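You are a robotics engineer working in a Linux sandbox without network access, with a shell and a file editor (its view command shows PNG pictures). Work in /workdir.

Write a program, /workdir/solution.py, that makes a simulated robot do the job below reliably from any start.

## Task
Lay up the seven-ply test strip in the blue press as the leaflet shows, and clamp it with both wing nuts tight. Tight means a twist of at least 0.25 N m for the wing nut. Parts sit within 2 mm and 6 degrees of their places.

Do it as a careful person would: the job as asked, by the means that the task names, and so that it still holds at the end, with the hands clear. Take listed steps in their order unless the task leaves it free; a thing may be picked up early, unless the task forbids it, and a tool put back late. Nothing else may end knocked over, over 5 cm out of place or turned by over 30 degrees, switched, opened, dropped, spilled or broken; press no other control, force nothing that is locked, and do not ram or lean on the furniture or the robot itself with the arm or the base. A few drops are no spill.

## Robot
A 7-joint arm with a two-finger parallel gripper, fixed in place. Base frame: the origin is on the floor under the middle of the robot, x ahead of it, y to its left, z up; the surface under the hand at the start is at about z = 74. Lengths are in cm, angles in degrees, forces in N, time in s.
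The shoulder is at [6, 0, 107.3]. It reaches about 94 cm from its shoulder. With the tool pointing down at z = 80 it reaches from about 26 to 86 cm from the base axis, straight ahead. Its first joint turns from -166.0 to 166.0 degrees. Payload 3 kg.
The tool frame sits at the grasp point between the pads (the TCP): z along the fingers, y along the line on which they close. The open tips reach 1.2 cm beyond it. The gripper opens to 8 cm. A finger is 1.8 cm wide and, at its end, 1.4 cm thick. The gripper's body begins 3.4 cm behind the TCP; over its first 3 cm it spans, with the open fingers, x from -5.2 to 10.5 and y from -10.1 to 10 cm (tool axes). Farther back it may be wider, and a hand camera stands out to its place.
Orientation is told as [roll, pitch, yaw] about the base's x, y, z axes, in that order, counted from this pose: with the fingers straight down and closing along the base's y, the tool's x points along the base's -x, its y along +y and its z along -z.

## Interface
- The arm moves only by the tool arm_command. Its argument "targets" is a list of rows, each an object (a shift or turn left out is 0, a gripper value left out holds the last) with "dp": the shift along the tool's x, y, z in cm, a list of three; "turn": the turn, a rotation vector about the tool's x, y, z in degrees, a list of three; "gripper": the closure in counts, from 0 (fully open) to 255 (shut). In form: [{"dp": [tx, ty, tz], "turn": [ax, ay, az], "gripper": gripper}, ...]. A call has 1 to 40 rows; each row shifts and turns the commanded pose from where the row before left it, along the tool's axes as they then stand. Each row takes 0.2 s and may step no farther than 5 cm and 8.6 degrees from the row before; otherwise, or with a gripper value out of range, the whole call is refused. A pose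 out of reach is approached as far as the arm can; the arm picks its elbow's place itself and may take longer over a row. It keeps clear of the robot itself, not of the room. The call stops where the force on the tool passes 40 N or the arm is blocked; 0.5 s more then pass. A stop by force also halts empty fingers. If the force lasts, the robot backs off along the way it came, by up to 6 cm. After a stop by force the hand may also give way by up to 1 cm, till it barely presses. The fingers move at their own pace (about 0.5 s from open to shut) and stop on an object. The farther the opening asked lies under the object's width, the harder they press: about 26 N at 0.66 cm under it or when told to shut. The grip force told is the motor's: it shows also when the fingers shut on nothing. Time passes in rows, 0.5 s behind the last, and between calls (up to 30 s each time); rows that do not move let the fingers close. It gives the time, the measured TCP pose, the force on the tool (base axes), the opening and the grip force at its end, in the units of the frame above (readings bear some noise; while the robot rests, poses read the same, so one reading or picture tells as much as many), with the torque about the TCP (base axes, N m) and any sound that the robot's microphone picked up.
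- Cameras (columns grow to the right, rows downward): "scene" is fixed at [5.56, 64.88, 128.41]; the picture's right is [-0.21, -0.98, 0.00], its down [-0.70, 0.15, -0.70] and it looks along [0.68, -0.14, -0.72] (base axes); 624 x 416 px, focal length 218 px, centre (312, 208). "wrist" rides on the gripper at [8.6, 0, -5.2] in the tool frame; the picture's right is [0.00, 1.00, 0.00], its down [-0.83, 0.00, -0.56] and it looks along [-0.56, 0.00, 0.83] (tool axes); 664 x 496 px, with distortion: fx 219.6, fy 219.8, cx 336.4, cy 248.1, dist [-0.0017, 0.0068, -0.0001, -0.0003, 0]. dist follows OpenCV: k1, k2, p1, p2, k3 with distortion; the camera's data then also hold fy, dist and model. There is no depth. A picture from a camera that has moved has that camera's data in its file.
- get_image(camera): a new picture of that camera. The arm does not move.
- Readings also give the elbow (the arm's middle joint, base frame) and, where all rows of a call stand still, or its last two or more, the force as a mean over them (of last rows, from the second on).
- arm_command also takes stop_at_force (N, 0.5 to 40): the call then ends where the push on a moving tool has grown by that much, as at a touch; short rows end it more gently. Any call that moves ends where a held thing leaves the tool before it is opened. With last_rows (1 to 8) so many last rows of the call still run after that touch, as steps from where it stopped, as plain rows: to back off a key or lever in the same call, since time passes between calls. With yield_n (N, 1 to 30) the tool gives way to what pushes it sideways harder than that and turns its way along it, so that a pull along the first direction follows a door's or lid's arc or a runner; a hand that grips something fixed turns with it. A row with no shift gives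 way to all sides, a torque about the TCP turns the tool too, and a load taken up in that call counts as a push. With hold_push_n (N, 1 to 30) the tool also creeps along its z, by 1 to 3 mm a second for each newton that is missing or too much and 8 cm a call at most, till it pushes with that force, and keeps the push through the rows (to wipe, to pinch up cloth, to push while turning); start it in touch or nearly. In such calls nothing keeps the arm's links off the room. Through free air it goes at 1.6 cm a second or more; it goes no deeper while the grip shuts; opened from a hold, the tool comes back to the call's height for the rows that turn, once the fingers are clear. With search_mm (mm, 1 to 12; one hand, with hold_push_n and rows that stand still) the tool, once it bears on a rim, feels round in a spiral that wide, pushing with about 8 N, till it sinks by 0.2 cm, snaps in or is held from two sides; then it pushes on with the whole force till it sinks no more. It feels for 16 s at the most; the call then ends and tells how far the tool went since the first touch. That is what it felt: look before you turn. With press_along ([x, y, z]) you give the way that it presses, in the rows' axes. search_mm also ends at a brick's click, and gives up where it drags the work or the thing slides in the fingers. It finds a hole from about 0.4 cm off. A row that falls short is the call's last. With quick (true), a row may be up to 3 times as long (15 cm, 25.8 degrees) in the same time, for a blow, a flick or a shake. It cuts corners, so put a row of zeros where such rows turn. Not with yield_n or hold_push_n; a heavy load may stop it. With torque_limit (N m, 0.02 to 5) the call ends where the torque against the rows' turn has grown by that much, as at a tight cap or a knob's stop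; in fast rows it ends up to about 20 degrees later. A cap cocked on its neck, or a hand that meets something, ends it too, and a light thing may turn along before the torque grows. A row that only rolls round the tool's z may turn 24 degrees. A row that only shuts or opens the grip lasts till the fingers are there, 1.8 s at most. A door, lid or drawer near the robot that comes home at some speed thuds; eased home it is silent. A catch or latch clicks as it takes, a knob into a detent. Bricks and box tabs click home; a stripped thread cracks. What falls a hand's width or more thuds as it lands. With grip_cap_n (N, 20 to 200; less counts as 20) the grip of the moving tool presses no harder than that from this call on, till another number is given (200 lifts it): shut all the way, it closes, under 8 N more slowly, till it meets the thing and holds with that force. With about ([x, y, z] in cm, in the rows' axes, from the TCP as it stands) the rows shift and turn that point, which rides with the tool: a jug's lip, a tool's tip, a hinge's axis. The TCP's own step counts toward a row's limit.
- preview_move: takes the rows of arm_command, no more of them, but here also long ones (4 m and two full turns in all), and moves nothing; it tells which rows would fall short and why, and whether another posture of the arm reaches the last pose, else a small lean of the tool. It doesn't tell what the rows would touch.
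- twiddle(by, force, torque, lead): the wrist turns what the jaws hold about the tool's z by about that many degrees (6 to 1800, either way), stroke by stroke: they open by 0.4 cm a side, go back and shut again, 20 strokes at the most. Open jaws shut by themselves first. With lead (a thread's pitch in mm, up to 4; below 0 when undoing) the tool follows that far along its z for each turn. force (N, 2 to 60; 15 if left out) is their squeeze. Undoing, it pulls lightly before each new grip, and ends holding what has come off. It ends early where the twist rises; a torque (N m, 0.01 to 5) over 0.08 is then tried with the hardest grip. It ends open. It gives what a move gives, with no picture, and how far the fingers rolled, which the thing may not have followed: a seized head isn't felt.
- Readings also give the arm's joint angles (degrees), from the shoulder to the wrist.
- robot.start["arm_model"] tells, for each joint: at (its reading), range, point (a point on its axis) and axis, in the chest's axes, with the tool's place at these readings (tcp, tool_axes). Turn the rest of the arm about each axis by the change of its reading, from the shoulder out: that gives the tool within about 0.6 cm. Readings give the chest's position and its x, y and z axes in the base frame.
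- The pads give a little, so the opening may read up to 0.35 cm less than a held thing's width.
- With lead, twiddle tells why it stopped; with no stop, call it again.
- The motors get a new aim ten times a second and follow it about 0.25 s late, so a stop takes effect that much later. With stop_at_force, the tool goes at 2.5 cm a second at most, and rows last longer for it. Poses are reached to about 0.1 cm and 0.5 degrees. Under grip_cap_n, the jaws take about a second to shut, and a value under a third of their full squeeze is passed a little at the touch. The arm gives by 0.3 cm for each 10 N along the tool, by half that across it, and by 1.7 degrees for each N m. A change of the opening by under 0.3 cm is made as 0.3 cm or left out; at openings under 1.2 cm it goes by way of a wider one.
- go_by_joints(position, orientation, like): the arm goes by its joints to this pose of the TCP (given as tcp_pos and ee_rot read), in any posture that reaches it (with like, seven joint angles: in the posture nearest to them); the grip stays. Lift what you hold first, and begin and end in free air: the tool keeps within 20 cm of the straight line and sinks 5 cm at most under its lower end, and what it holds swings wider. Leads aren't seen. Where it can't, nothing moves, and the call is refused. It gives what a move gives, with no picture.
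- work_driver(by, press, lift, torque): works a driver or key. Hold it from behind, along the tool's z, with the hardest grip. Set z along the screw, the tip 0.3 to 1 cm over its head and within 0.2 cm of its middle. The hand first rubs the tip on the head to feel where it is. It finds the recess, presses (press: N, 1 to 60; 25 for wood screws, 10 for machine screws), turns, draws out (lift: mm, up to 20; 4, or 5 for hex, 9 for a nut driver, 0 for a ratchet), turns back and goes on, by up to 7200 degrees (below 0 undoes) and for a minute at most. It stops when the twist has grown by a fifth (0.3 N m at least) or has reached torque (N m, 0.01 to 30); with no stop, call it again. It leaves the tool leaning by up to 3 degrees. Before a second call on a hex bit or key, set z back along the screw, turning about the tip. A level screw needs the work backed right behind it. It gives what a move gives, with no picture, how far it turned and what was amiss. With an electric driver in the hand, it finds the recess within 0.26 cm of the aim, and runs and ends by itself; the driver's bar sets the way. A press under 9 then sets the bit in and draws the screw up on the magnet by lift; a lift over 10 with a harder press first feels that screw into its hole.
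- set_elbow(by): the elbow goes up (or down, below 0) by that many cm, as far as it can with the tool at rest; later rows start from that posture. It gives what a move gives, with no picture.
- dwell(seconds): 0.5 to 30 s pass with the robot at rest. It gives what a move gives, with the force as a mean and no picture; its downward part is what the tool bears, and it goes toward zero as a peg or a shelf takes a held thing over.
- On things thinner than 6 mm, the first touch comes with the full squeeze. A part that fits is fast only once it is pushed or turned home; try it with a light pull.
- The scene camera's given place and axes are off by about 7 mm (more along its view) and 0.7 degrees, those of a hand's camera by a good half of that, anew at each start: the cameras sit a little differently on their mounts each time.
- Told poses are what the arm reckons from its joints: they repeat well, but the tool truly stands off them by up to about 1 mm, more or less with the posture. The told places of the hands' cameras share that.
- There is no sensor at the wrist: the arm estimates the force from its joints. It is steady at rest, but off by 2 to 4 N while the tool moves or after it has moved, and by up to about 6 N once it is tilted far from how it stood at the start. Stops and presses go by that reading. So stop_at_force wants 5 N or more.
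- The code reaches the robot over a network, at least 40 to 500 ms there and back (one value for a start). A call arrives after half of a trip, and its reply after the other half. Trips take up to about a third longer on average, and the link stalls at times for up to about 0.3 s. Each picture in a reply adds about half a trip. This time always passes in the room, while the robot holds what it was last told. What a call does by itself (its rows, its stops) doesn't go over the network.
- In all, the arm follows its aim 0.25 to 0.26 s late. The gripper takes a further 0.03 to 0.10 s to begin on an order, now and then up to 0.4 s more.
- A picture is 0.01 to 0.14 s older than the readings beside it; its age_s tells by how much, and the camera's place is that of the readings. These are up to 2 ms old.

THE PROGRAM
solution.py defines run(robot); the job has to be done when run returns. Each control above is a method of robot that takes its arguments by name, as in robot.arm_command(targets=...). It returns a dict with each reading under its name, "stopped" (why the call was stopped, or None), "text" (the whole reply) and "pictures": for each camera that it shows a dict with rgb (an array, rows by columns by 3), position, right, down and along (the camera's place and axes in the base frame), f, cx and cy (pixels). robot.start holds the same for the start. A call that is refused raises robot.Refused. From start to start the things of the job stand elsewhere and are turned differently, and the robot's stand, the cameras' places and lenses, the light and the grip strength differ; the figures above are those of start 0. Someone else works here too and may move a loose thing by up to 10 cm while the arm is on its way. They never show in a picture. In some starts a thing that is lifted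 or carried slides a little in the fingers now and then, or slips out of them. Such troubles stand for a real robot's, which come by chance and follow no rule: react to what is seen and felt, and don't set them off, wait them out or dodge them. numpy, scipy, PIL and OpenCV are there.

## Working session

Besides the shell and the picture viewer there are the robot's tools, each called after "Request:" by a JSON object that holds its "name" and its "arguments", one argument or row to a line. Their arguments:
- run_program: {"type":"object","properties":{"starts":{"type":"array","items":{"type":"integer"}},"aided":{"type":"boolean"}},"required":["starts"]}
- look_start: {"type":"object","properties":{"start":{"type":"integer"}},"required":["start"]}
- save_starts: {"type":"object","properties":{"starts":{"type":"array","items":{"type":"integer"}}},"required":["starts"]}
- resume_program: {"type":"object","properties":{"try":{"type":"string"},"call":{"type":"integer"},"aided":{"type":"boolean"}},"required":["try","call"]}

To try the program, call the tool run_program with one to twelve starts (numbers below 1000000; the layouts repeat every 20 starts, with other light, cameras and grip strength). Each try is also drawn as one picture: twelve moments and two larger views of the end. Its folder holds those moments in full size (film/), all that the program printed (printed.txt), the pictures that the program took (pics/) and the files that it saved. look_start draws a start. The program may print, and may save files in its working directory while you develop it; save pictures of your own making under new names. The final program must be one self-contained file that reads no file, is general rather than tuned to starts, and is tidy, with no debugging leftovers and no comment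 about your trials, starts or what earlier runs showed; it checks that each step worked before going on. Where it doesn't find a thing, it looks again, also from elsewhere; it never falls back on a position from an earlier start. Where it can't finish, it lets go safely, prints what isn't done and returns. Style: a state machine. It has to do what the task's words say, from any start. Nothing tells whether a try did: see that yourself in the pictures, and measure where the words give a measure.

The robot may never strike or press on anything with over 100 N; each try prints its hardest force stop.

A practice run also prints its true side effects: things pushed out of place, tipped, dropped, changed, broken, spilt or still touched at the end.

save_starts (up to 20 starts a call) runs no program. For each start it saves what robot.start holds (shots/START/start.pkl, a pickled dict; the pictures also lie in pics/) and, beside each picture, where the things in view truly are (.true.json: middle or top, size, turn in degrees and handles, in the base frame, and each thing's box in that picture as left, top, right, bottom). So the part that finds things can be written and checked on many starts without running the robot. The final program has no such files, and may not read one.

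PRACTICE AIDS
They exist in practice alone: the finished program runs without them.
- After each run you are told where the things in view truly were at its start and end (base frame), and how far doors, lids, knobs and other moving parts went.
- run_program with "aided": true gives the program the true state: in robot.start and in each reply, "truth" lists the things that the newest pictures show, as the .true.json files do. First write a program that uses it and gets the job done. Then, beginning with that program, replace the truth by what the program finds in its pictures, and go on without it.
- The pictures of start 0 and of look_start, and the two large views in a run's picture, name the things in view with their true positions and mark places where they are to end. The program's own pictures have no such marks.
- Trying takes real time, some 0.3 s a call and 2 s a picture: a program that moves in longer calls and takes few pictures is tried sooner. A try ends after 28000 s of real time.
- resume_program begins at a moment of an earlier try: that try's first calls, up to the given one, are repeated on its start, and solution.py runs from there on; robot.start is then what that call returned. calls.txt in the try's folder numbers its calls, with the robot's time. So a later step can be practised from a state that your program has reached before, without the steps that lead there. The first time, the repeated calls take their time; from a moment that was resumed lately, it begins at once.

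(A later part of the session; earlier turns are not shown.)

```bash
cd /workdir && cat src/e_plan.py
```

```text
# ---------------------------------------------------------------- planning grips and ways

Step = namedtuple('Step', 'name kind x base')
# hold: the tool's pose in the part's frame.  width: what the shut fingers should then span.
Grip = namedtuple('Grip', 'hold opening width')
LEANS = (0, -8, 8, -16, 16, -24, 24, -32, 32, 40, 48)


def recipe():
    """The leaflet's steps: each part's place along the press and the height that it rests on."""
    steps, base = [], 0.0
    for ply, kind in enumerate((FACE, BAND, CORE, BAND, CORE, BAND, FACE, PLATE, BEAM, WASHER, NUT), 1):
        places = {BAND: (7.0, 0.0, -7.0), WASHER: (STUD_X, -STUD_X), NUT: (STUD_X, -STUD_X)}.get(kind, (0.0,))
        for number, x in enumerate(places, 1):
            name = kind.name + (' %d' % number) * (len(places) > 1) + (' of ply %d' % ply) * (ply <= 7)
            steps.append(Step(name, kind, x, base))
        base += kind.size[2]
    return steps


def edge_grips(part):
    """Ways to take a flat part by its edges, each with its cost."""
    kind = part.kind
    length, width, thickness = kind.size
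    offsets = {BAND: (0, 0.8, -0.8, 1.6, -1.6, 2.4, -2.4), WASHER: (0,),
               BEAM: (-4.6, -5.6, -3, -1.5, 0, 1.5, 5, -8, 8)}.get(kind, (-1.3, 0, 1.3, 5.6, 6.6, -5.6, 7.6, -7, 3.5, -3.5))
    depths = {PLATE: (0.85,), BEAM: (1.9, 1.1)}.get(kind, (thickness + 0.2, thickness - 0.06))
    ways = [(0, yaw, width) for yaw in range(0, 360, 20 if kind is WASHER else 180)]
    ways += [(2, yaw, length) for yaw in (90, 270) if kind is BAND]
    for (cost, yaw, span), pitch, roll in product(ways, LEANS[:-1], (0, -6, 6, -12, 12)):
        lean = tool_turn(roll, pitch)
        reach = tip_depth(lean) - span / 2 * abs(np.tan(np.radians(roll)))
        for (rank, offset), (shallow, depth), spare in product(enumerate(offsets), enumerate(depths), (1.4, 0.7)):
            if span + spare <= 8 and (span == width or abs(offset) < 2):
                yield (cost + 0.5 * rank + 1.5 * shallow + (spare < 1) + 0.1 * abs(pitch) + 0.5 * abs(roll),
                       Grip(turn(z=yaw) @ shift(offset, 0, reach - depth) @ lean, span + spare, span))


def nut_grips(nut):
    """Ways to take a wing nut: by its wing tips, by its hub or by one wing."""
    if tilt(nut.pose) < 20:
        for (cost, yaw, width), flip, pitch in product(((0, 90, NUT_SPAN), (1, 0, 2 * HUB_RADIUS)), (0, 180), LEANS[:7]):
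            yield cost + 0.1 * abs(pitch), Grip(shift(z=1.6) @ tool_turn(0, pitch, yaw + flip), width + 1.4, width)
        return
    ways = [(0.0, (0, 0, 1.7), (1, 0, 0), NUT_SPAN, (0, 10, -10, 20, -20)),
            (0.5, (0, 0, 0.75), (0, 0, 1), 1.4, (0, 12, -12, 24, -24))]
    ways += [(1.0, (side * 1.8, 0, 1.45), (0.67 * side, 0, -0.74), 1.4, (0, 10, -10)) for side in (1, -1)]
    for cost, centre, closing, width, skews in ways:
        x, y, z = apply(nut.pose, centre)
        for skew, flip, pitch, extra, spare in product(skews, (90, 270), LEANS, (0, 0.4), (1.5, 0.9)):
            lean = tool_turn(0, pitch, heading(nut.pose[:3, :3] @ closing) + flip + skew)
            tool = shift(x, y, max(z - 0.87 + extra, TABLE + 0.08) + tip_depth(lean)) @ lean
            yield (cost + 0.1 * abs(skew) + 0.02 * abs(pitch) + 3 * extra + (spare < 1),
                   Grip(inv(nut.pose) @ tool, width + spare, width))


def letting_go(kind, goal, held):
    """The tool's pose for opening: the part just over its goal, the fingertips clear of what it rests on."""
    tool = goal @ inv(held)
    sole = apply(goal, np.vstack(solids(kind)))[:, 2].min()
    return shift(z=0.06 + max(0.03, sole - tool[2, 3] + tip_depth(tool, kind.size[1]))) @ tool


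class Planner:
    """Chooses grips, places to put things down and ways that keep the hand clear."""

    def __init__(self, arm, bench):
        self.arm, self.bench = arm, bench

    def seat(self, step):
        """The pose in which the step's part is to end."""
        return self.bench.press.pose @ shift(step.x, 0, step.base + (0 if step.kind is NUT else step.kind.size[2]))

    def easiest(self, goals, part, grip, favourite=None):
        """The goal at which the hand has room and the arm is most at ease; None if there is none."""
        obstacles, options = self.bench.obstacles(part), []
        favourite = self.arm.joints[6] if favourite is None else favourite
        for goal in goals:
            tool = letting_go(part.kind, goal, inv(grip.hold))
            room = obstacles.room(tool, grip.width + 1.0, 0.45)
            joints = self.arm.posture(tool) if room > 0.12 else None
            if joints is not None:
                options.append(((abs(joints[6] - favourite) + abs(joints[4])) / 400 - min(room, 0.3), goal))
        return min(options, key=lambda option: option[0])[1] if options else None

    def seating(self, part, step, grip):
        """The pose in the press to which the part can be brought with this grip; else None."""
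        fingers, closing = grip.hold[:3, 2], grip.hold[:3, 1]
        if part.kind is not step.kind or abs(closing[2]) > 0.13 or part.kind is NUT and fingers[2] > -0.985:
            return None
        flips = range(0, 360, 30 if part.kind in (WASHER, NUT) else 180)
        return self.easiest([self.seat(step) @ turn(z=flip) for flip in flips], part, grip,
                            -185 if part.kind is NUT else None)

    @staticmethod
    def standing(grip):
        """The most nearly upright pose in which a nut so held can touch the bench; None if it would topple."""
        axis = np.cross(grip.hold[:3, 2], (0, 0, -1))
        for slant in range(0, 23, 2):
            pose = turn(*(slant * axis / (norm(axis) + 1e-9)))
            pose = shift(z=TABLE + HUB_RADIUS * np.sin(np.radians(slant))) @ pose
            if Obstacles().grip_room(pose @ grip.hold, grip.opening, grip.width) > 0.12:
                return pose
        return None

    def parking(self, part, grip):
        """A pose aside for the part: a nut on the bare bench, upright if it can be; others on a vacant rack place."""
        if part.kind is not NUT:
            others = self.bench.obstacles(part)
            homes = [home.pose for home in self.bench.homes if home.kind.size == part.kind.size
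                     and others.gap(apply(shift(z=0.25) @ home.pose, solids(part.kind)[0])) > 0.05]
            flips = range(0, 360, 30 if part.kind is WASHER else 180)
            return self.easiest([home @ turn(z=flip) for home, flip in product(homes, flips)], part, grip)
        pose = self.standing(grip)
        if pose is None:
            pose = shift(*-part.middle) @ part.pose
            pose = shift(z=TABLE - apply(pose, np.vstack(solids(NUT)))[:, 2].min()) @ pose
        for x, y, _ in self.bench.free_places(part):
            goal = self.easiest([shift(x, y) @ turn(z=yaw) @ pose for yaw in range(0, 360, 20)], part, grip, -45)
            if goal is not None:
                return goal
        return None

    def sequel(self, part, step, grip):
        """The cost of what follows a grip: nothing if the part can go straight to its seat."""
        if self.seating(part, step, grip) is not None:
            return 0
        pose = self.standing(grip) if part.kind is NUT else None
        return 11 if pose is None else 5 + tilt(pose) / 6

    def best_grip(self, part, step, spoilt=()):
        """The cheapest grip that has room and is unlike those that failed; None if there is none."""
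        obstacles = self.bench.obstacles(part)
        best, least = None, np.inf
        floor = 5 * (part.kind is not step.kind or part.kind is NUT and tilt(part.pose) > 20)
        for cost, grip in sorted((nut_grips if part.kind is NUT else edge_grips)(part), key=lambda option: option[0]):
            if cost + floor >= least:
                break
            tool = part.pose @ grip.hold
            room = obstacles.grip_room(tool, grip.opening, grip.width)
            cost += 6 * max(0.5 - room, 0) + 2 * sum(not differs(tool, other, 0.7, 7) for other in spoilt)
            joints = self.arm.posture(tool) if room > 0.05 and cost + floor < least else None
            if joints is not None:
                cost += abs(joints[6] + 45) / 600
                cost += self.sequel(part, step, grip) if cost + floor < least else np.inf
                if cost < least:
                    best, least = grip, cost
        log('grip', part.kind.name, round(least, 2), best and (twist_of(part.pose @ best.hold @ DOWN), best.opening))  #D
        return best

    def route(self, start, goal, obstacles, load, depth=3):
        """Postures between which the arm can go by its joints without touching anything."""
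        arm = self.arm

        def room(tool):
            return min(obstacles.room(tool, arm.opening), obstacles.gap(apply(tool, load)))

        count = int(abs(goal - start).max() / 6 + abs(goal - start)[0] / 2) + 2
        path = [arm.forward(joints)[0] for joints in np.linspace(start, goal, count)]
        ends = path[0], path[-1]
        lowest = min(end[2, 3] for end in ends)
        needed = min(1.2, min(map(room, ends)) - 0.15)
        sag = lowest - min(tool[2, 3] for tool in path)
        bow = norm(path[count // 2][:3, 3] - (ends[0] + ends[1])[:3, 3] / 2)
        if sag < 3 and bow < 17 and all(room(tool) > needed for tool in path[1:-1]):
            return [goal]
        middle = arm.forward((start + goal) / 2)[0]
        outward = middle[:2, 3] - arm.shoulder[:2]
        for inward, up in ((0, 0), (0, 3), (-5, 2), (5, 2), (10, 3), (16, 5), (24, 8)) if depth else ():
            via = hover(shift(*(-inward * outward / norm(outward))) @ middle, max(lowest, CRUISE) + up)
            joints = arm.solve(via)
            if joints is not None and room(via) > 3.5:
                return (self.route(start, joints, obstacles, load, depth - 1)
                        + self.route(joints, goal, obstacles, load, depth - 1))
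        raise Trouble('there is no clear way')
```

```bash
cd /workdir && cat src/f_job.py src/z_debug.py dv.py
```

```text
# ---------------------------------------------------------------- the job

SETBACKS = 10


class Job:
    """The state machine: each state is a method that returns the next one."""

    def __init__(self, robot):
        self.robot, self.arm = robot, Arm(robot)
        self.bench = Bench(self.arm.shoulder)
        self.planner = Planner(self.arm, self.bench)
        self.steps, self.views = recipe(), []
        self.part = self.grip = self.goal = None
        self.holding, self.leads, self.spoilt = False, [], []
        self.setbacks = self.refusals = 0

    def run(self, state=None):
        state = state or self.survey
        while state:
            self.mark(state)  #D
            try:
                state = state()
            except (Trouble, self.robot.Refused) as trouble:
                log('TROUBLE', trouble)  #D
                self.setbacks += 1
                if state == self.give_up:
                    return
                state = self.recover if self.setbacks <= SETBACKS else self.give_up

    @property
    def step(self):
        return self.steps[len(self.bench.laid)]

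    @property
    def held(self):
        """The held part's pose in the tool frame."""
        return inv(self.grip.hold)

    # -- getting about

    def travel(self, target):
        goal = None if target is None else self.arm.solve(target)
        if goal is None:
            raise Trouble('a pose is out of reach')
        load = apply(self.held, np.vstack(solids(self.part.kind))) if self.holding else np.zeros((1, 3))
        obstacles = self.bench.obstacles(self.part if self.holding else None)
        for joints in self.planner.route(self.arm.joints, goal, obstacles, load):
            self.arm.swing(joints)

    def rise(self):
        arm = self.arm
        if arm.aim[2, 3] < CRUISE - 0.5:
            high = arm.over(arm.aim)
            arm.move(shift(z=min(1.2, CRUISE - arm.aim[2, 3])) @ arm.aim, hover(arm.aim) if high is None else high, step=2.2)

    def look_from(self, target):
        """A picture from this pose; none where the hand cannot go."""
        if self.arm.solve(target) is None or self.bench.obstacles().room(target, 8) < 1.5:
            return []
        self.travel(target)
        return [self.arm.look()]

    def look_round(self, place, height, count=3):
        """Pictures of a place from several sides, leaning where it is far, near or hemmed in."""
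        arm, views = self.arm, []
        azimuth = heading(place - arm.shoulder)
        for yaw in (-90, 0, 90)[:count] if arm.joints[6] > -45 else (90, 0, -90)[:count]:
            for inward, lean in ((0, 0), (4, 10), (-6, -10), (9, 20), (-12, -15), (15, 25)):
                spot = shift(*place[:2], TABLE + height) @ turn(z=azimuth) @ shift(-inward) @ turn(y=-lean)
                seen = self.look_from(spot @ tool_turn(yaw=yaw))
                views += seen
                if seen:
                    break
        return views

    # -- states: finding out where things are

    def survey(self):
        """Sweep the bench from above until the press is found."""
        arm, bench = self.arm, self.bench
        arm.open_to(8)
        sweep = (-35, -6, 23, 52, 80)
        for azimuths in (sweep[::-1] if arm.joints[0] > 23 else sweep, (105, 60, 15, -30, -60, -90)):
            for azimuth in azimuths:
                self.views += self.look_from(arm.polar(azimuth, 55, TABLE + 29) @ tool_turn(pitch=18))
            arm.eye.balance(self.views)
            found = bench.spot(self.views, [PRESS])
            if found:
                bench.press = press = found[0]
                if press.pose[:2, 1] @ (press.pose[:2, 3] - arm.shoulder[:2]) > 0:
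                    press.pose = press.pose @ turn(z=180)
                leaflet = spot_leaflet(self.views, press)
                bench.leaflet = leaflet if leaflet.score > 0.3 else None
                bench.note(bench.spot(self.views, (FACE, CORE, BAND, PLATE, BEAM)))
                return self.calibrate
        raise Trouble('the press is not in sight')

    def calibrate(self):
        """Look at the press from all round, to learn both its place and the camera's true seat."""
        press, close = self.bench.press, []
        for x, y, height, pitch, yaw in ((-9, 0, 12, 0, 180), (7, 0, 17, 0, 180), (-9, -2, 19, 12, -90), (9, -2, 19, 12, -90),
                                         (0, 4, 13, -25, -90), (9, 0, 12, 0, 0), (-7, 0, 17, 0, 0)):
            close += self.look_from(press.pose @ shift(x, y, height) @ tool_turn(0, pitch, yaw))
        marks = [press] + [thing for thing in self.bench.waiting if abs(thing.pose[2, 3] - TABLE - thing.kind.top) < 1.0]
        for thing in marks:
            thing.pose = level(thing.pose, TABLE + thing.kind.top)
        refine(marks, self.views + close, ON_BENCH, calibrate=True)
        log('seat', twist_of(self.arm.eye.seat), 'press', twist_of(press.pose), press.dbg)  #D
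        refine([press], close, ON_BENCH, (3, 2, 2))
        log('press', twist_of(press.pose), press.dbg)  #D
        if press.score < 0.5:
            raise Trouble('the press cannot be measured')
        press.pose = level(press.pose, TABLE + PRESS.top)
        self.views += close
        return self.take_stock

    def scan(self, fallen):
        """Look from more places while any part is missing."""
        arm, bench = self.arm, self.bench
        middle = heading(bench.press.pose[:3, 3] - arm.shoulder)
        for azimuth, radius in ((32, 70), (48, 62), (-32, 70), (0, 62), (20, 38), (-20, 38), (65, 55), (-50, 55)):
            if bench.missing():
                place = arm.polar(middle + azimuth, radius, TABLE + 23)
                views = self.look_from(place @ tool_turn(pitch=12))
                if fallen:
                    views += self.look_from(place @ tool_turn(yaw=90))
                bench.note(bench.spot(views, bench.missing(), fallen=fallen))
                self.views += views

    def take_stock(self):
        bench = self.bench
        bench.note(bench.spot(self.views, bench.missing()))
        self.scan(fallen=False)
        bench.note(filter(bench.bears_washer, bench.spot(self.views, [BOARD])))
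        bench.furnish()
        log('stock', [(t.kind.name[:5], t.middle.round(1).tolist()) for t in bench.waiting])  #D
        return self.choose

    def search(self):
        """Look round the places where something went amiss, then all over, until no part is missing."""
        bench = self.bench
        self.arm.open_to(8)
        for place in self.leads:
            views = self.look_round(place, 18)
            near = [thing for thing in bench.waiting if thing.kind is not BOARD and norm(thing.middle - place) < 16]
            doubtful = [thing for thing in near if not remeasure(thing, views, ON_BENCH).confirmed]
            bench.waiting = [thing for thing in bench.waiting if thing not in doubtful]
            if bench.missing():
                bench.note(bench.spot(views, bench.missing(), place, fallen=True))
            bench.waiting += [thing for thing in doubtful if thing is not self.part and thing.kind in bench.missing()]
            if not bench.missing():
                break
        self.leads = []
        if self.step.kind in bench.missing():
            self.scan(fallen=True)
        return self.choose

    # -- states: taking a part

    def agenda(self):
        """The parts to deal with next: what fell into the press, nuts that the beam would hem in, the step's own."""
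        bench, kind = self.bench, self.step.kind
        parts = [thing for thing in bench.waiting if thing.astray and bench.in_press(thing)]
        if kind is BEAM:
            parts += [thing for thing in bench.waiting if thing.kind is NUT and bench.from_studs(thing.middle) < 13
                      and not thing.shifted]
        return parts + sorted((thing for thing in bench.waiting if thing.kind is kind),
                              key=lambda thing: (not thing.astray, tilt(thing.pose) > 20, norm(thing.middle[:2])))

    def choose(self):
        """Pick the part to take next, and a grip for it."""
        if len(self.bench.laid) == len(self.steps):
            return self.finish
        if self.step.kind is NUT and STOP: return None  #D
        for self.part in self.agenda():
            if self.seated():
                return self.tick_off
            if self.part.kind is NUT and not self.part.examined:
                return self.examine
            self.grip = self.planner.best_grip(self.part, self.step, self.spoilt)
            if self.grip:
                return self.approach
        raise Trouble('no %s can be taken' % self.step.kind.name)

    def examine(self):
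        """Find out from close by how a nut lies."""
        self.arm.open_to(8)
        nut = fit_nut(self.look_round(self.part.middle, 12.5, 2), self.part.middle)
        log('nut', twist_of(nut.pose), 'tilt', tilt(nut.pose), nut.middle, nut.score)  #D
        if not nut.confirmed:
            raise Trouble('the nut is not where it was')
        self.part.pose, self.part.examined = nut.pose, True
        return self.choose

    def approach(self):
        """Go over the part, and measure it from there and from closer by."""
        arm, part, planned = self.arm, self.part, self.part.pose
        self.travel(arm.over(part.pose @ self.grip.hold))
        arm.open_to(self.grip.opening)
        views = [arm.look()]
        self.locate(views, ON_BENCH * (1, 1, 5, 3, 3, 1), (8, 6, 4, 3, 2, 2))
        if differs(planned, part.pose, 0.8, 8):
            return self.choose
        arm.move(shift(z=3.5) @ part.pose @ self.grip.hold)
        self.locate(views + [arm.look()], ANYHOW, (5, 3, 2, 2))
        return self.grasp

    def locate(self, views, freedom, reaches):
        """Correct the part's pose from the pictures; one that lies nearly flat is taken to lie flat."""
        part = self.part
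        seen = remeasure(part, views, (0.15, 0.15, 0.15, 1, 1, 1) if part.kind is NUT else freedom, reaches)
        log('locate', twist_of(seen.pose), seen.score, getattr(seen, 'dbg', ''))  #D
        if not seen.confirmed:
            raise Trouble('the %s is not where it was' % part.kind.name)
        part.pose = seen.pose
        if tilt(part.pose) < (8 if part.kind is NUT else 2):
            height, bare = part.pose[2, 3], TABLE + part.kind.size[2] * (part.kind is not NUT)
            part.pose = level(part.pose, bare if abs(height - bare) < 0.25 else height)

    def grasp(self):
        arm, part = self.arm, self.part
        target = part.pose @ self.grip.hold
        target = hover(target, max(target[2, 3], TABLE + 0.05 + tip_depth(target, self.grip.opening)))
        self.spoilt.append(target)
        arm.glide(shift(z=0.8) @ target, target, step=1.0, stop_at_force=9)
        if arm.tool[2, 3] > target[2, 3] + 0.2:
            raise Trouble('something is in the way of the fingers')
        arm.open_to(0)
        if abs(arm.opening - self.grip.width + 0.12) > (0.8 if part.kind is NUT else 0.35):
            arm.open_to(self.grip.opening)
            raise Trouble('the grip missed the %s' % part.kind.name)
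        held = inv(arm.tool) @ part.pose
        held[1, 3] = self.held[1, 3]
        self.grip = Grip(inv(held), self.grip.opening, arm.opening + 0.12)
        self.holding, self.refusals = True, 0
        self.rise()
        return self.carry

    def measure_held(self):
        """Check that the part is still held, and see how far it has slid between the pads."""
        arm, kind = self.arm, self.part.kind
        if abs(arm.opening - self.grip.width) > 0.6:
            raise Trouble('the %s has slipped' % kind.name)
        views, pose = [arm.look()], arm.tool @ self.held
        if kind is NUT:
            seen = remeasure(Thing(NUT, pose), views, (0.1, 0.1, 0.1, 5, 5, 5))
        else:
            for slide in ((0, 0, 0), (0.7, 0, 0), (-0.7, 0, 0), (0, 0.5, 0), (0, 0, 8), (0, 0, -8), (0, 0, 18), (0, 0, -18)):
                start = arm.tool @ shift(slide[0], 0, slide[1]) @ turn(y=slide[2]) @ self.held
                seen = remeasure(Thing(kind, start), views, IN_HAND, (14, 10, 6, 4, 3, 2))
                if seen.confirmed:
                    break
        change = twist_of(inv(arm.tool) @ seen.pose @ self.grip.hold)
        log('in hand', change, round(seen.score, 2), getattr(seen, 'dbg', ''))  #D
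        if seen.confirmed:
            change[[1, 3, 5]] *= kind is NUT
            self.grip = self.grip._replace(hold=self.grip.hold @ inv(pose_of(change)))

    def carry(self):
        """Bring the part over its seat, or over a place aside if it cannot be seated as it is held."""
        planner, part = self.planner, self.part
        if part.kind is NUT:
            self.measure_held()
        for _ in range(3):
            seat = planner.seating(part, self.step, self.grip) if self.refusals < 3 else None
            self.goal = planner.parking(part, self.grip) if seat is None else seat
            if self.goal is None:
                raise Trouble('there is no place for the %s' % part.kind.name)
            hold = self.grip.hold
            self.travel(self.arm.over(self.goal @ hold))
            self.measure_held()
            if not differs(hold, self.grip.hold, 0.25, 8 if part.kind is NUT else 3):
                break
        if seat is None:
            return self.park
        return {BEAM: self.mount, WASHER: self.mount, NUT: self.start_thread}.get(part.kind, self.lay)

    # -- states: putting it down

    def park(self):
        arm, part = self.arm, self.part
        tool = letting_go(part.kind, self.goal, self.held)
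        arm.move(shift(z=2) @ tool)
        arm.glide(shift(z=-0.1) @ tool, step=0.5, stop_at_force=8)
        part.pose, part.examined, part.shifted = arm.tool @ self.held, False, True
        self.let_go()
        if part.kind is not NUT:
            part.pose = self.goal
        return self.choose

    def let_go(self):
        self.arm.open_to(self.grip.width + 1.0)
        self.holding = False
        self.rise()

    def lay(self):
        """Lower a ply or the plate between the guides and let it go just over the stack."""
        arm, step = self.arm, self.step
        entry = {7.0: -0.3, 0.0: -0.4, -7.0: (-0.13, -0.2, -0.06)[self.setbacks % 3]}[step.x] if step.kind is BAND else 0
        tool = shift(*(entry * self.bench.press.pose[:3, 0])) @ letting_go(step.kind, self.goal, self.held)
        above = shift(z=GUIDE_TOP + 0.5 - step.base) @ tool
        arm.move(above)
        arm.settle(above, 0.06, 0.4 if step.kind is BAND else 0.15)
        arm.glide(tool, step=0.5, stop_at_force=14)
        log('let go', twist_of(inv(self.bench.press.pose) @ arm.tool @ self.held))  #D
        if arm.tool[2, 3] > tool[2, 3] + 0.2:
            raise Trouble('the %s does not go in' % step.name)
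        return self.butt if step.kind is BAND and step.x >= 0 else self.release

    def butt(self):
        """Let a crossband down onto the stack and slide it up to the stop or its neighbour."""
        arm = self.arm
        arm.open_to(self.grip.width + 0.4)
        self.holding = False
        arm.open_to(0)
        arm.glide(shift(*(0.75 * self.bench.press.pose[:3, 0])) @ arm.aim, step=0.1, stop_at_force=8)
        log('butted', twist_of(inv(self.bench.press.pose) @ arm.tool @ self.held))  #D
        return self.release

    def over_stud(self):
        """Bring the part's hole onto the tip of the stud, feeling for it if need be; gives the final tool pose."""
        arm, step = self.arm, self.step
        tool = letting_go(step.kind, self.goal, self.held)
        above = shift(z=STUD_TOP + 0.5 - step.base) @ self.goal @ self.grip.hold
        arm.move(above)
        arm.settle(above, 0.04, 0.12 if step.kind is BEAM else 1.0)
        return tool

    def mount(self):
        """Slide the beam or a washer down over the studs."""
        arm, tool = self.arm, self.over_stud()
        for _ in range(2):
            if not arm.glide(hover(arm.aim, tool[2, 3]), step=0.4, stop_at_force=9) and arm.tool[2, 3] > tool[2, 3] + 0.3:
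                arm.feel()
        log('let go', twist_of(inv(self.bench.press.pose) @ arm.tool @ self.held))  #D
        if arm.tool[2, 3] > tool[2, 3] + 0.3:
            raise Trouble('the %s does not go over the stud' % self.step.name)
        return self.release

    def start_thread(self):
        if STOP2: return None  #D

    def release(self):
        self.part.pose, self.part.astray = self.goal, True
        self.let_go()
        return self.inspect

    def seated(self):
        """Whether the part lies in the step's place."""
        kind = self.step.kind
        if self.part.kind is not kind or kind is NUT:
            return False
        offset = inv(self.planner.seat(self.step)) @ self.part.pose
        askew = 0 if kind is WASHER else abs((heading(offset[:3, 0]) + 90) % 180 - 90)
        slack = (0.35, 0.35, 0.45) if kind in (BEAM, WASHER) else (0.2, 0.2, 0.18)
        return (abs(offset[:3, 3]) < slack).all() and tilt(offset) < (8 if kind is WASHER else 2) and askew < 3

    def inspect(self):
        seen = remeasure(self.part, [self.arm.look()], ANYHOW * (0.2, 0.2, 0.3, 0.3, 1, 0.2), (5, 4, 3, 2, 2))
        log('placed', self.step.name, twist_of(inv(self.goal) @ seen.pose), seen.dbg)  #D
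        self.part.pose = seen.pose
        if seen.score < 0.55 or not self.seated():
            raise Trouble('the %s does not lie right' % self.step.name)
        return self.tick_off

    def tick_off(self):
        self.bench.waiting.remove(self.part)
        self.part.pose = self.planner.seat(self.step)
        self.bench.laid.append(self.part)
        self.part, self.spoilt, self.setbacks = None, [], 0
        return self.choose

    # -- states: setbacks and the end

    def recover(self):
        """Draw back; go on with a part that is still held, else look for it."""
        arm, part = self.arm, self.part
        if not self.bench.homes:
            self.bench, self.views = Bench(arm.shoulder), []
            self.planner.bench = self.bench
            return self.survey
        arm.read(self.robot.dwell(seconds=0.5))
        if self.holding and arm.opening > 0.3:
            self.grip = self.grip._replace(width=arm.opening + 0.12)
            self.refusals += 1
            self.rise()
            return self.carry
        if self.holding:
            here, there = arm.tool[:3, 3], part.middle
            self.leads = list(np.linspace(here, there, int(norm(here[:2] - there[:2]) / 18) + 1 + (norm(here[:2] - there[:2]) > 8)))
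        elif part:
            self.leads = [part.middle]
        self.holding = False
        if part in self.bench.waiting:
            self.bench.waiting.remove(part)
        self.rise()
        return self.search

    def give_up(self):
        print('Not done: %s.' % ', '.join(step.name for step in self.steps[len(self.bench.laid):]))
        return None

    def finish(self):
        return None


def run(robot):
    Job(robot).run()


# ---- development harness
import pickle as _pk, base64 as _b64, zlib as _zl, traceback as _tb, time as _tm
np.set_printoptions(precision=2, suppress=True, linewidth=200)
_LOG = []
def _w(*a):
    with open('log.txt', 'a') as f: print(*a, file=f)
class _Spy:
    def __init__(s, r): s.r, s.n, s.start, s.Refused, s.t = r, 0, r.start, r.Refused, 0
    def __getattr__(s, k):
        f = getattr(s.r, k)
        def g(**kw):
            try: o = f(**kw)
            except s.Refused as e:
                _w('   #%d %s REFUSED %s' % (s.n + 1, k, e)); raise
            s.n += 1
            if k == 'get_image': _w('   #%d pic' % s.n)
            elif 'tcp_pos' in o:
                s.t = o['time_s']
                _w('   #%d %s t=%.0f p=%s r=%s F=%s T=%s w=%.2f g=%.0f %s %s' % (s.n, k[:3], o['time_s'], o['tcp_pos'], o['ee_rot'], o['wrist_force'], o['wrist_torque'], o['gripper_width'], o['grasp_force'], ('STOP ' + str(o['stopped'])) if o['stopped'] else '',
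                   ' | '.join(l for l in o['text'].split('\n') if l.split(':')[0] not in ('time_s', 'tcp_pos', 'ee_rot', 'wrist_force', 'wrist_torque', 'gripper_width', 'grasp_force', 'joint angles', 'elbow', 'chest position', 'chest axes'))))
            return o
        return g
def _save(self, state):
    d = {k: v for k, v in self.__dict__.items() if k not in ('robot', 'arm', 'views', 'planner')}
    a = {k: v for k, v in self.arm.__dict__.items() if k not in ('robot', 'reply')}
    import io
    class P(_pk.Pickler):
        def persistent_id(s, o):
            for k, v in (globals().items() if isinstance(o, (Kind, type)) else ()):
                if o is v and k[0] != '_': return k
    b = io.BytesIO(); P(b).dump((d, a, state.__name__))
    _LOG.append((self.robot.n, state.__name__, len(self.bench.laid), b.getvalue()))
    _pk.dump(_LOG, open('states.pkl', 'wb'))
def _restore(job, blob):
    import io
    class U(_pk.Unpickler):
        def persistent_load(s, k): return globals()[k]
    d, a, name = U(io.BytesIO(blob)).load()
    job.__dict__.update(d); job.arm.__dict__.update(a); job.planner.bench = job.bench; return name
def _mark(self, state):
    _w('== %s [%d laid] after call %d t=%.0f cpu=%.0f' % (state.__name__, len(self.bench.laid), self.robot.n, self.robot.t, _tm.process_time()))
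    _save(self, state)
Job.mark = _mark
def log(*a):
    _w(' ', *a)
    if a[0] == 'TROUBLE': _TR.append(str(a[1])[:60])
_TR = []
STOP = False
STOP2 = True
_look = Arm.look
def _look2(self):
    v = _look(self); _w('   view', self.robot.n, np.round(self.tool[:3].ravel(), 4).tolist(), self.opening); return v
Arm.look = _look2
_RESUME = None
_EXTRA = None
def run(robot):
    spy = _Spy(robot)
    try:
        if _RESUME:
            spy.n = _RESUME[0]; spy.start = dict(robot.start)
            for k, v in _RESUME[2].items(): spy.start.setdefault(k, v)
        job = Job(spy)
        if _RESUME:
            name = _restore(job, _zl.decompress(_b64.b64decode(_RESUME[1])))
            if _EXTRA: _EXTRA(job)
            else: job.run(getattr(job, name))
        else: job.run()
        print('laid', len(job.bench.laid), 't', spy.t, _TR)
    except Exception as e:
        _w(_tb.format_exc()); print('EXC', repr(e), 'laid', len(job.bench.laid), 't', spy.t)
import glob,json,pickle,sys,time,numpy as np,cv2
np.set_printoptions(precision=2,suppress=True,linewidth=170)
for _f in sorted(glob.glob('/workdir/src/[a-y]_*.py')): exec(compile(open(_f).read(),_f,'exec'))
log=print; STOP=STOP2=False
def shot(path):
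    c=json.load(open(path+'.json')); c['rgb']=cv2.imread(path+'.png')[:,:,::-1].copy(); return c
def oldview(eye,path,op=8.0):
    c=shot(path); T=shift(*c['position']); T[:3,:3]=np.array([c['right'],c['down'],c['along']]).T
    M=shift(8.63,0,-5.13); a=np.radians(34.2); M[:3,:3]=np.array([[0,1,0],[-np.cos(a),0,-np.sin(a)],[-np.sin(a),0,np.cos(a)]]).T
    return View(eye,c,T@inv(M),op)
def grid(ims,cols,name='v/m.png'):
    h=max(i.shape[0] for i in ims);w=max(i.shape[1] for i in ims)
    ims=[np.pad(i,((0,h-i.shape[0]+2),(0,w-i.shape[1]+2),(0,0))) for i in ims]
    while len(ims)%cols: ims.append(ims[0]*0)
    cv2.imwrite(name,np.vstack([np.hstack(ims[k:k+cols]) for k in range(0,len(ims),cols)]))
def draw(v,things,sc=1,crop=None,mask=True):
    im=v.rgb[:,:,::-1]*((0.6+0.4*v.clear[...,None]) if mask else 1); im=cv2.resize(np.clip(im,0,255).astype(np.uint8),None,fx=sc,fy=sc,interpolation=cv2.INTER_CUBIC)
    for t in things:
        if t.kind is NUT:
            for s in solids(NUT):
                cv2.polylines(im,[cv2.convexHull(np.round(((v.project(apply(t.pose,s))+.5)*sc-.5)*16).astype(np.int32))],True,(0,255,0),1,cv2.LINE_AA,4)
            continue
        P=outline(t.kind)[0] if t.kind is not LEAFLET else np.c_[np.linspace(-21,21,40),np.zeros((40,2))]
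        for p in (v.project(apply(t.pose,P))+.5)*sc-.5:
            if abs(p).max()<5000: cv2.circle(im,(int(round(p[0])),int(round(p[1]))),0 if sc<2 else 1,(0,255,0),-1)
    if crop is not None: im=im[int(crop[1]*sc):int(crop[3]*sc),int(crop[0]*sc):int(crop[2]*sc)]
    return im
import re,io
class Run:
    def __init__(s,name):
        s.dir=glob.glob('/workdir/runs/'+name)[0]; L=open(s.dir+'/log.txt').read().split('\n')
        V=[l.split(None,2)[1:] for l in L if l.startswith('   view')]; F=sorted(glob.glob(s.dir+'/pics/*wrist.png'))
        F=F[len(F)-len(V):]
        s.meta={int(v[0]):(f[:-4],np.vstack([np.reshape(json.loads(v[1].rsplit(' ',1)[0]),(3,4)),[0,0,0,1]]),float(v[1].rsplit(' ',1)[1])) for v,f in zip(V,F)}
        s.S=pickle.load(open(s.dir+'/states.pkl','rb')); s.eye=s.state(10**9)[1]['eye']
    def state(s,n,name=None):
        class U(pickle.Unpickler):
            def persistent_load(self,k): return globals()[k]
        return U(io.BytesIO([x for x in s.S if x[0]<=n and name in (None,x[1])][-1][3])).load()
    def job(s,n,name=None):
        d,a,nm=s.state(n,name)
        class R: start=pickle.load(open('/workdir/shots/0/start.pkl','rb')); Refused=KeyError
        j=Job(R); j.__dict__.update(d); j.arm.__dict__.update(a); j.planner.bench=j.bench; j.arm.eye=s.eye; return j
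    def view(s,n):
        f,T,op=s.meta[n]; T[:3,:3]=Rotation.from_matrix(T[:3,:3]).as_matrix(); return View(s.eye,shot(f),T,op)
    def show(s,ns,things=(),cols=3,sc=1,crop=None):
        ims=[]
        for n in ns:
            im=draw(s.view(n),things,sc,crop,False).copy(); cv2.putText(im,str(n),(4,18),0,.6,(0,255,0),2); ims.append(im)
        grid(ims,cols)
def pan(v,F,w,h,res=.04,gain=1.5,tick=1):
    gx,gy=np.meshgrid(np.arange(-w/2,w/2,res),np.arange(-h/2,h/2,res)); im=v.sample(v.rgb,v.project(apply(F,np.dstack([gx,gy,gx*0]))),cv2.INTER_CUBIC)
    im=np.clip(im*gain,0,255).astype(np.uint8)[:,:,::-1].copy()
    for x in range(-int(w/2),int(w/2)+1):
        for y in range(-int(h/2),int(h/2)+1):
            if x%tick==0 and y%tick==0: cv2.circle(im,(int(round((x+w/2)/res)),int(round((y+h/2)/res))),2 if x==0 or y==0 else 1,(0,255,0) if x%5==0 and y%5==0 else (0,0,255),-1)
    return im
```

```bash
cd /workdir && ls && ls runs && ls v | head -50 && cat shots/0/pics/*wrist.true.json | head -c 6000
```

```text
base.py
build.py
cal0.py
cal1.py
cal25.pkl
cal45.pkl
cal5.pkl
col.py
dv.py
ex1.py
ex2.py
ex3.py
ex4.py
fix5.py
me1.py
me2.py
me3.py
mont.py
mos.py
old_d_job.py
pics
runs
seat5.pkl
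shots
solution.py
src
start0
t1.py
t2.py
t3.py
tl.py
v
x1.py
002_start5
003_start5
004_start25
004_start45
004_start5
005_start0
005_start1
005_start2
005_start3
005_start4
005_start5
005_start6
005_start7
005_start8
005_start9
006_start10
006_start11
006_start12
006_start13
006_start14
006_start15
006_start16
006_start17
006_start18
006_start19
007_start5
007_start6
008_start5
009_start5
010_start5
011_start0
011_start1
011_start5
011_start6
a.png
b.png
m.png
sc0.png
sc1.png
sc2.png
sc3.png
wr0.png
wr1.png
wr2.png
wr3.png
{"time_s": 0.0, "things": [{"name": "face veneer", "centre": [66.5, -4.2, 75.9], "size": [21.0, 5.2, 0.3], "yaw": -51.0, "tilt": 0, "foot_top_z": [75.8, 76.1], "box": [163, 218, 237, 283]}, {"name": "crossband", "centre": [10.2, 50.8, 76.0], "size": [7.0, 5.2, 0.4], "yaw": -43.0, "tilt": 0, "foot_top_z": [75.8, 76.2]}, {"name": "crossband", "centre": [17.2, 44.8, 76.0], "size": [7.0, 5.2, 0.4], "yaw": -41.0, "tilt": 0, "foot_top_z": [75.8, 76.2]}, {"name": "crossband", "centre": [24.2, 38.8, 76.0], "size": [7.0, 5.2, 0.4], "yaw": -42.0, "tilt": 0, "foot_top_z": [75.8, 76.2]}, {"name": "core veneer", "centre": [72.7, 1.2, 75.9], "size": [21.0, 5.2, 0.3], "yaw": -49.0, "tilt": 0, "foot_top_z": [75.8, 76.1], "box": [196, 243, 268, 301]}, {"name": "crossband", "centre": [15.7, 57.1, 76.0], "size": [7.0, 5.2, 0.4], "yaw": -38.0, "tilt": 0, "foot_top_z": [75.8, 76.2]}, {"name": "crossband", "centre": [22.6, 51.1, 76.0], "size": [7.0, 5.2, 0.4], "yaw": -40.0, "tilt": 0, "foot_top_z": [75.8, 76.2]}, {"name": "crossband", "centre": [29.6, 45.0, 76.0], "size": [7.0, 5.2, 0.4], "yaw": -41.0, "tilt": 0, "foot_top_z": [75.8, 76.2], "box": [449, -5, 527, 59]}, {"name": "core veneer", "centre": [85.3, 11.7, 75.9], "size": [21.0, 5.2, 0.3], "yaw": -50.0, "tilt": 0, "foot_top_z":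 [75.8, 76.1], "box": [250, 287, 317, 331]}, {"name": "crossband", "centre": [21.1, 63.4, 76.0], "size": [7.0, 5.2, 0.4], "yaw": -43.0, "tilt": 0, "foot_top_z": [75.8, 76.2]}, {"name": "crossband", "centre": [28.1, 57.3, 76.0], "size": [7.0, 5.2, 0.4], "yaw": -42.0, "tilt": 0, "foot_top_z": [75.8, 76.2], "box": [555, -12, 629, 42]}, {"name": "crossband", "centre": [35.0, 51.3, 76.0], "size": [7.0, 5.2, 0.4], "yaw": -39.0, "tilt": 0, "foot_top_z": [75.8, 76.2], "box": [482, 22, 555, 107]}, {"name": "face veneer", "centre": [78.8, 6.6, 75.9], "size": [21.0, 5.2, 0.3], "yaw": -50.0, "tilt": 0, "foot_top_z": [75.8, 76.1], "box": [226, 266, 295, 316]}, {"name": "pressure plate", "centre": [42.3, 21.0, 74.5], "size": [21.0, 5.2, 1.0], "yaw": -39.0, "tilt": 0, "foot_top_z": [74.0, 75.0], "box": [258, 47, 359, 187]}, {"name": "clamp beam", "centre": [45.4, 28.3, 75.5], "size": [32.0, 4.0, 3.0], "yaw": -45.0, "tilt": 0, "foot_top_z": [74.0, 77.0], "box": [279, 46, 445, 221]}, {"name": "thick washer", "centre": [28.2, 73.4, 75.8], "size": [2.8, 2.7, 0.4], "yaw": -33.0, "tilt": 0, "foot_top_z": [75.6, 76.0]}]}
```

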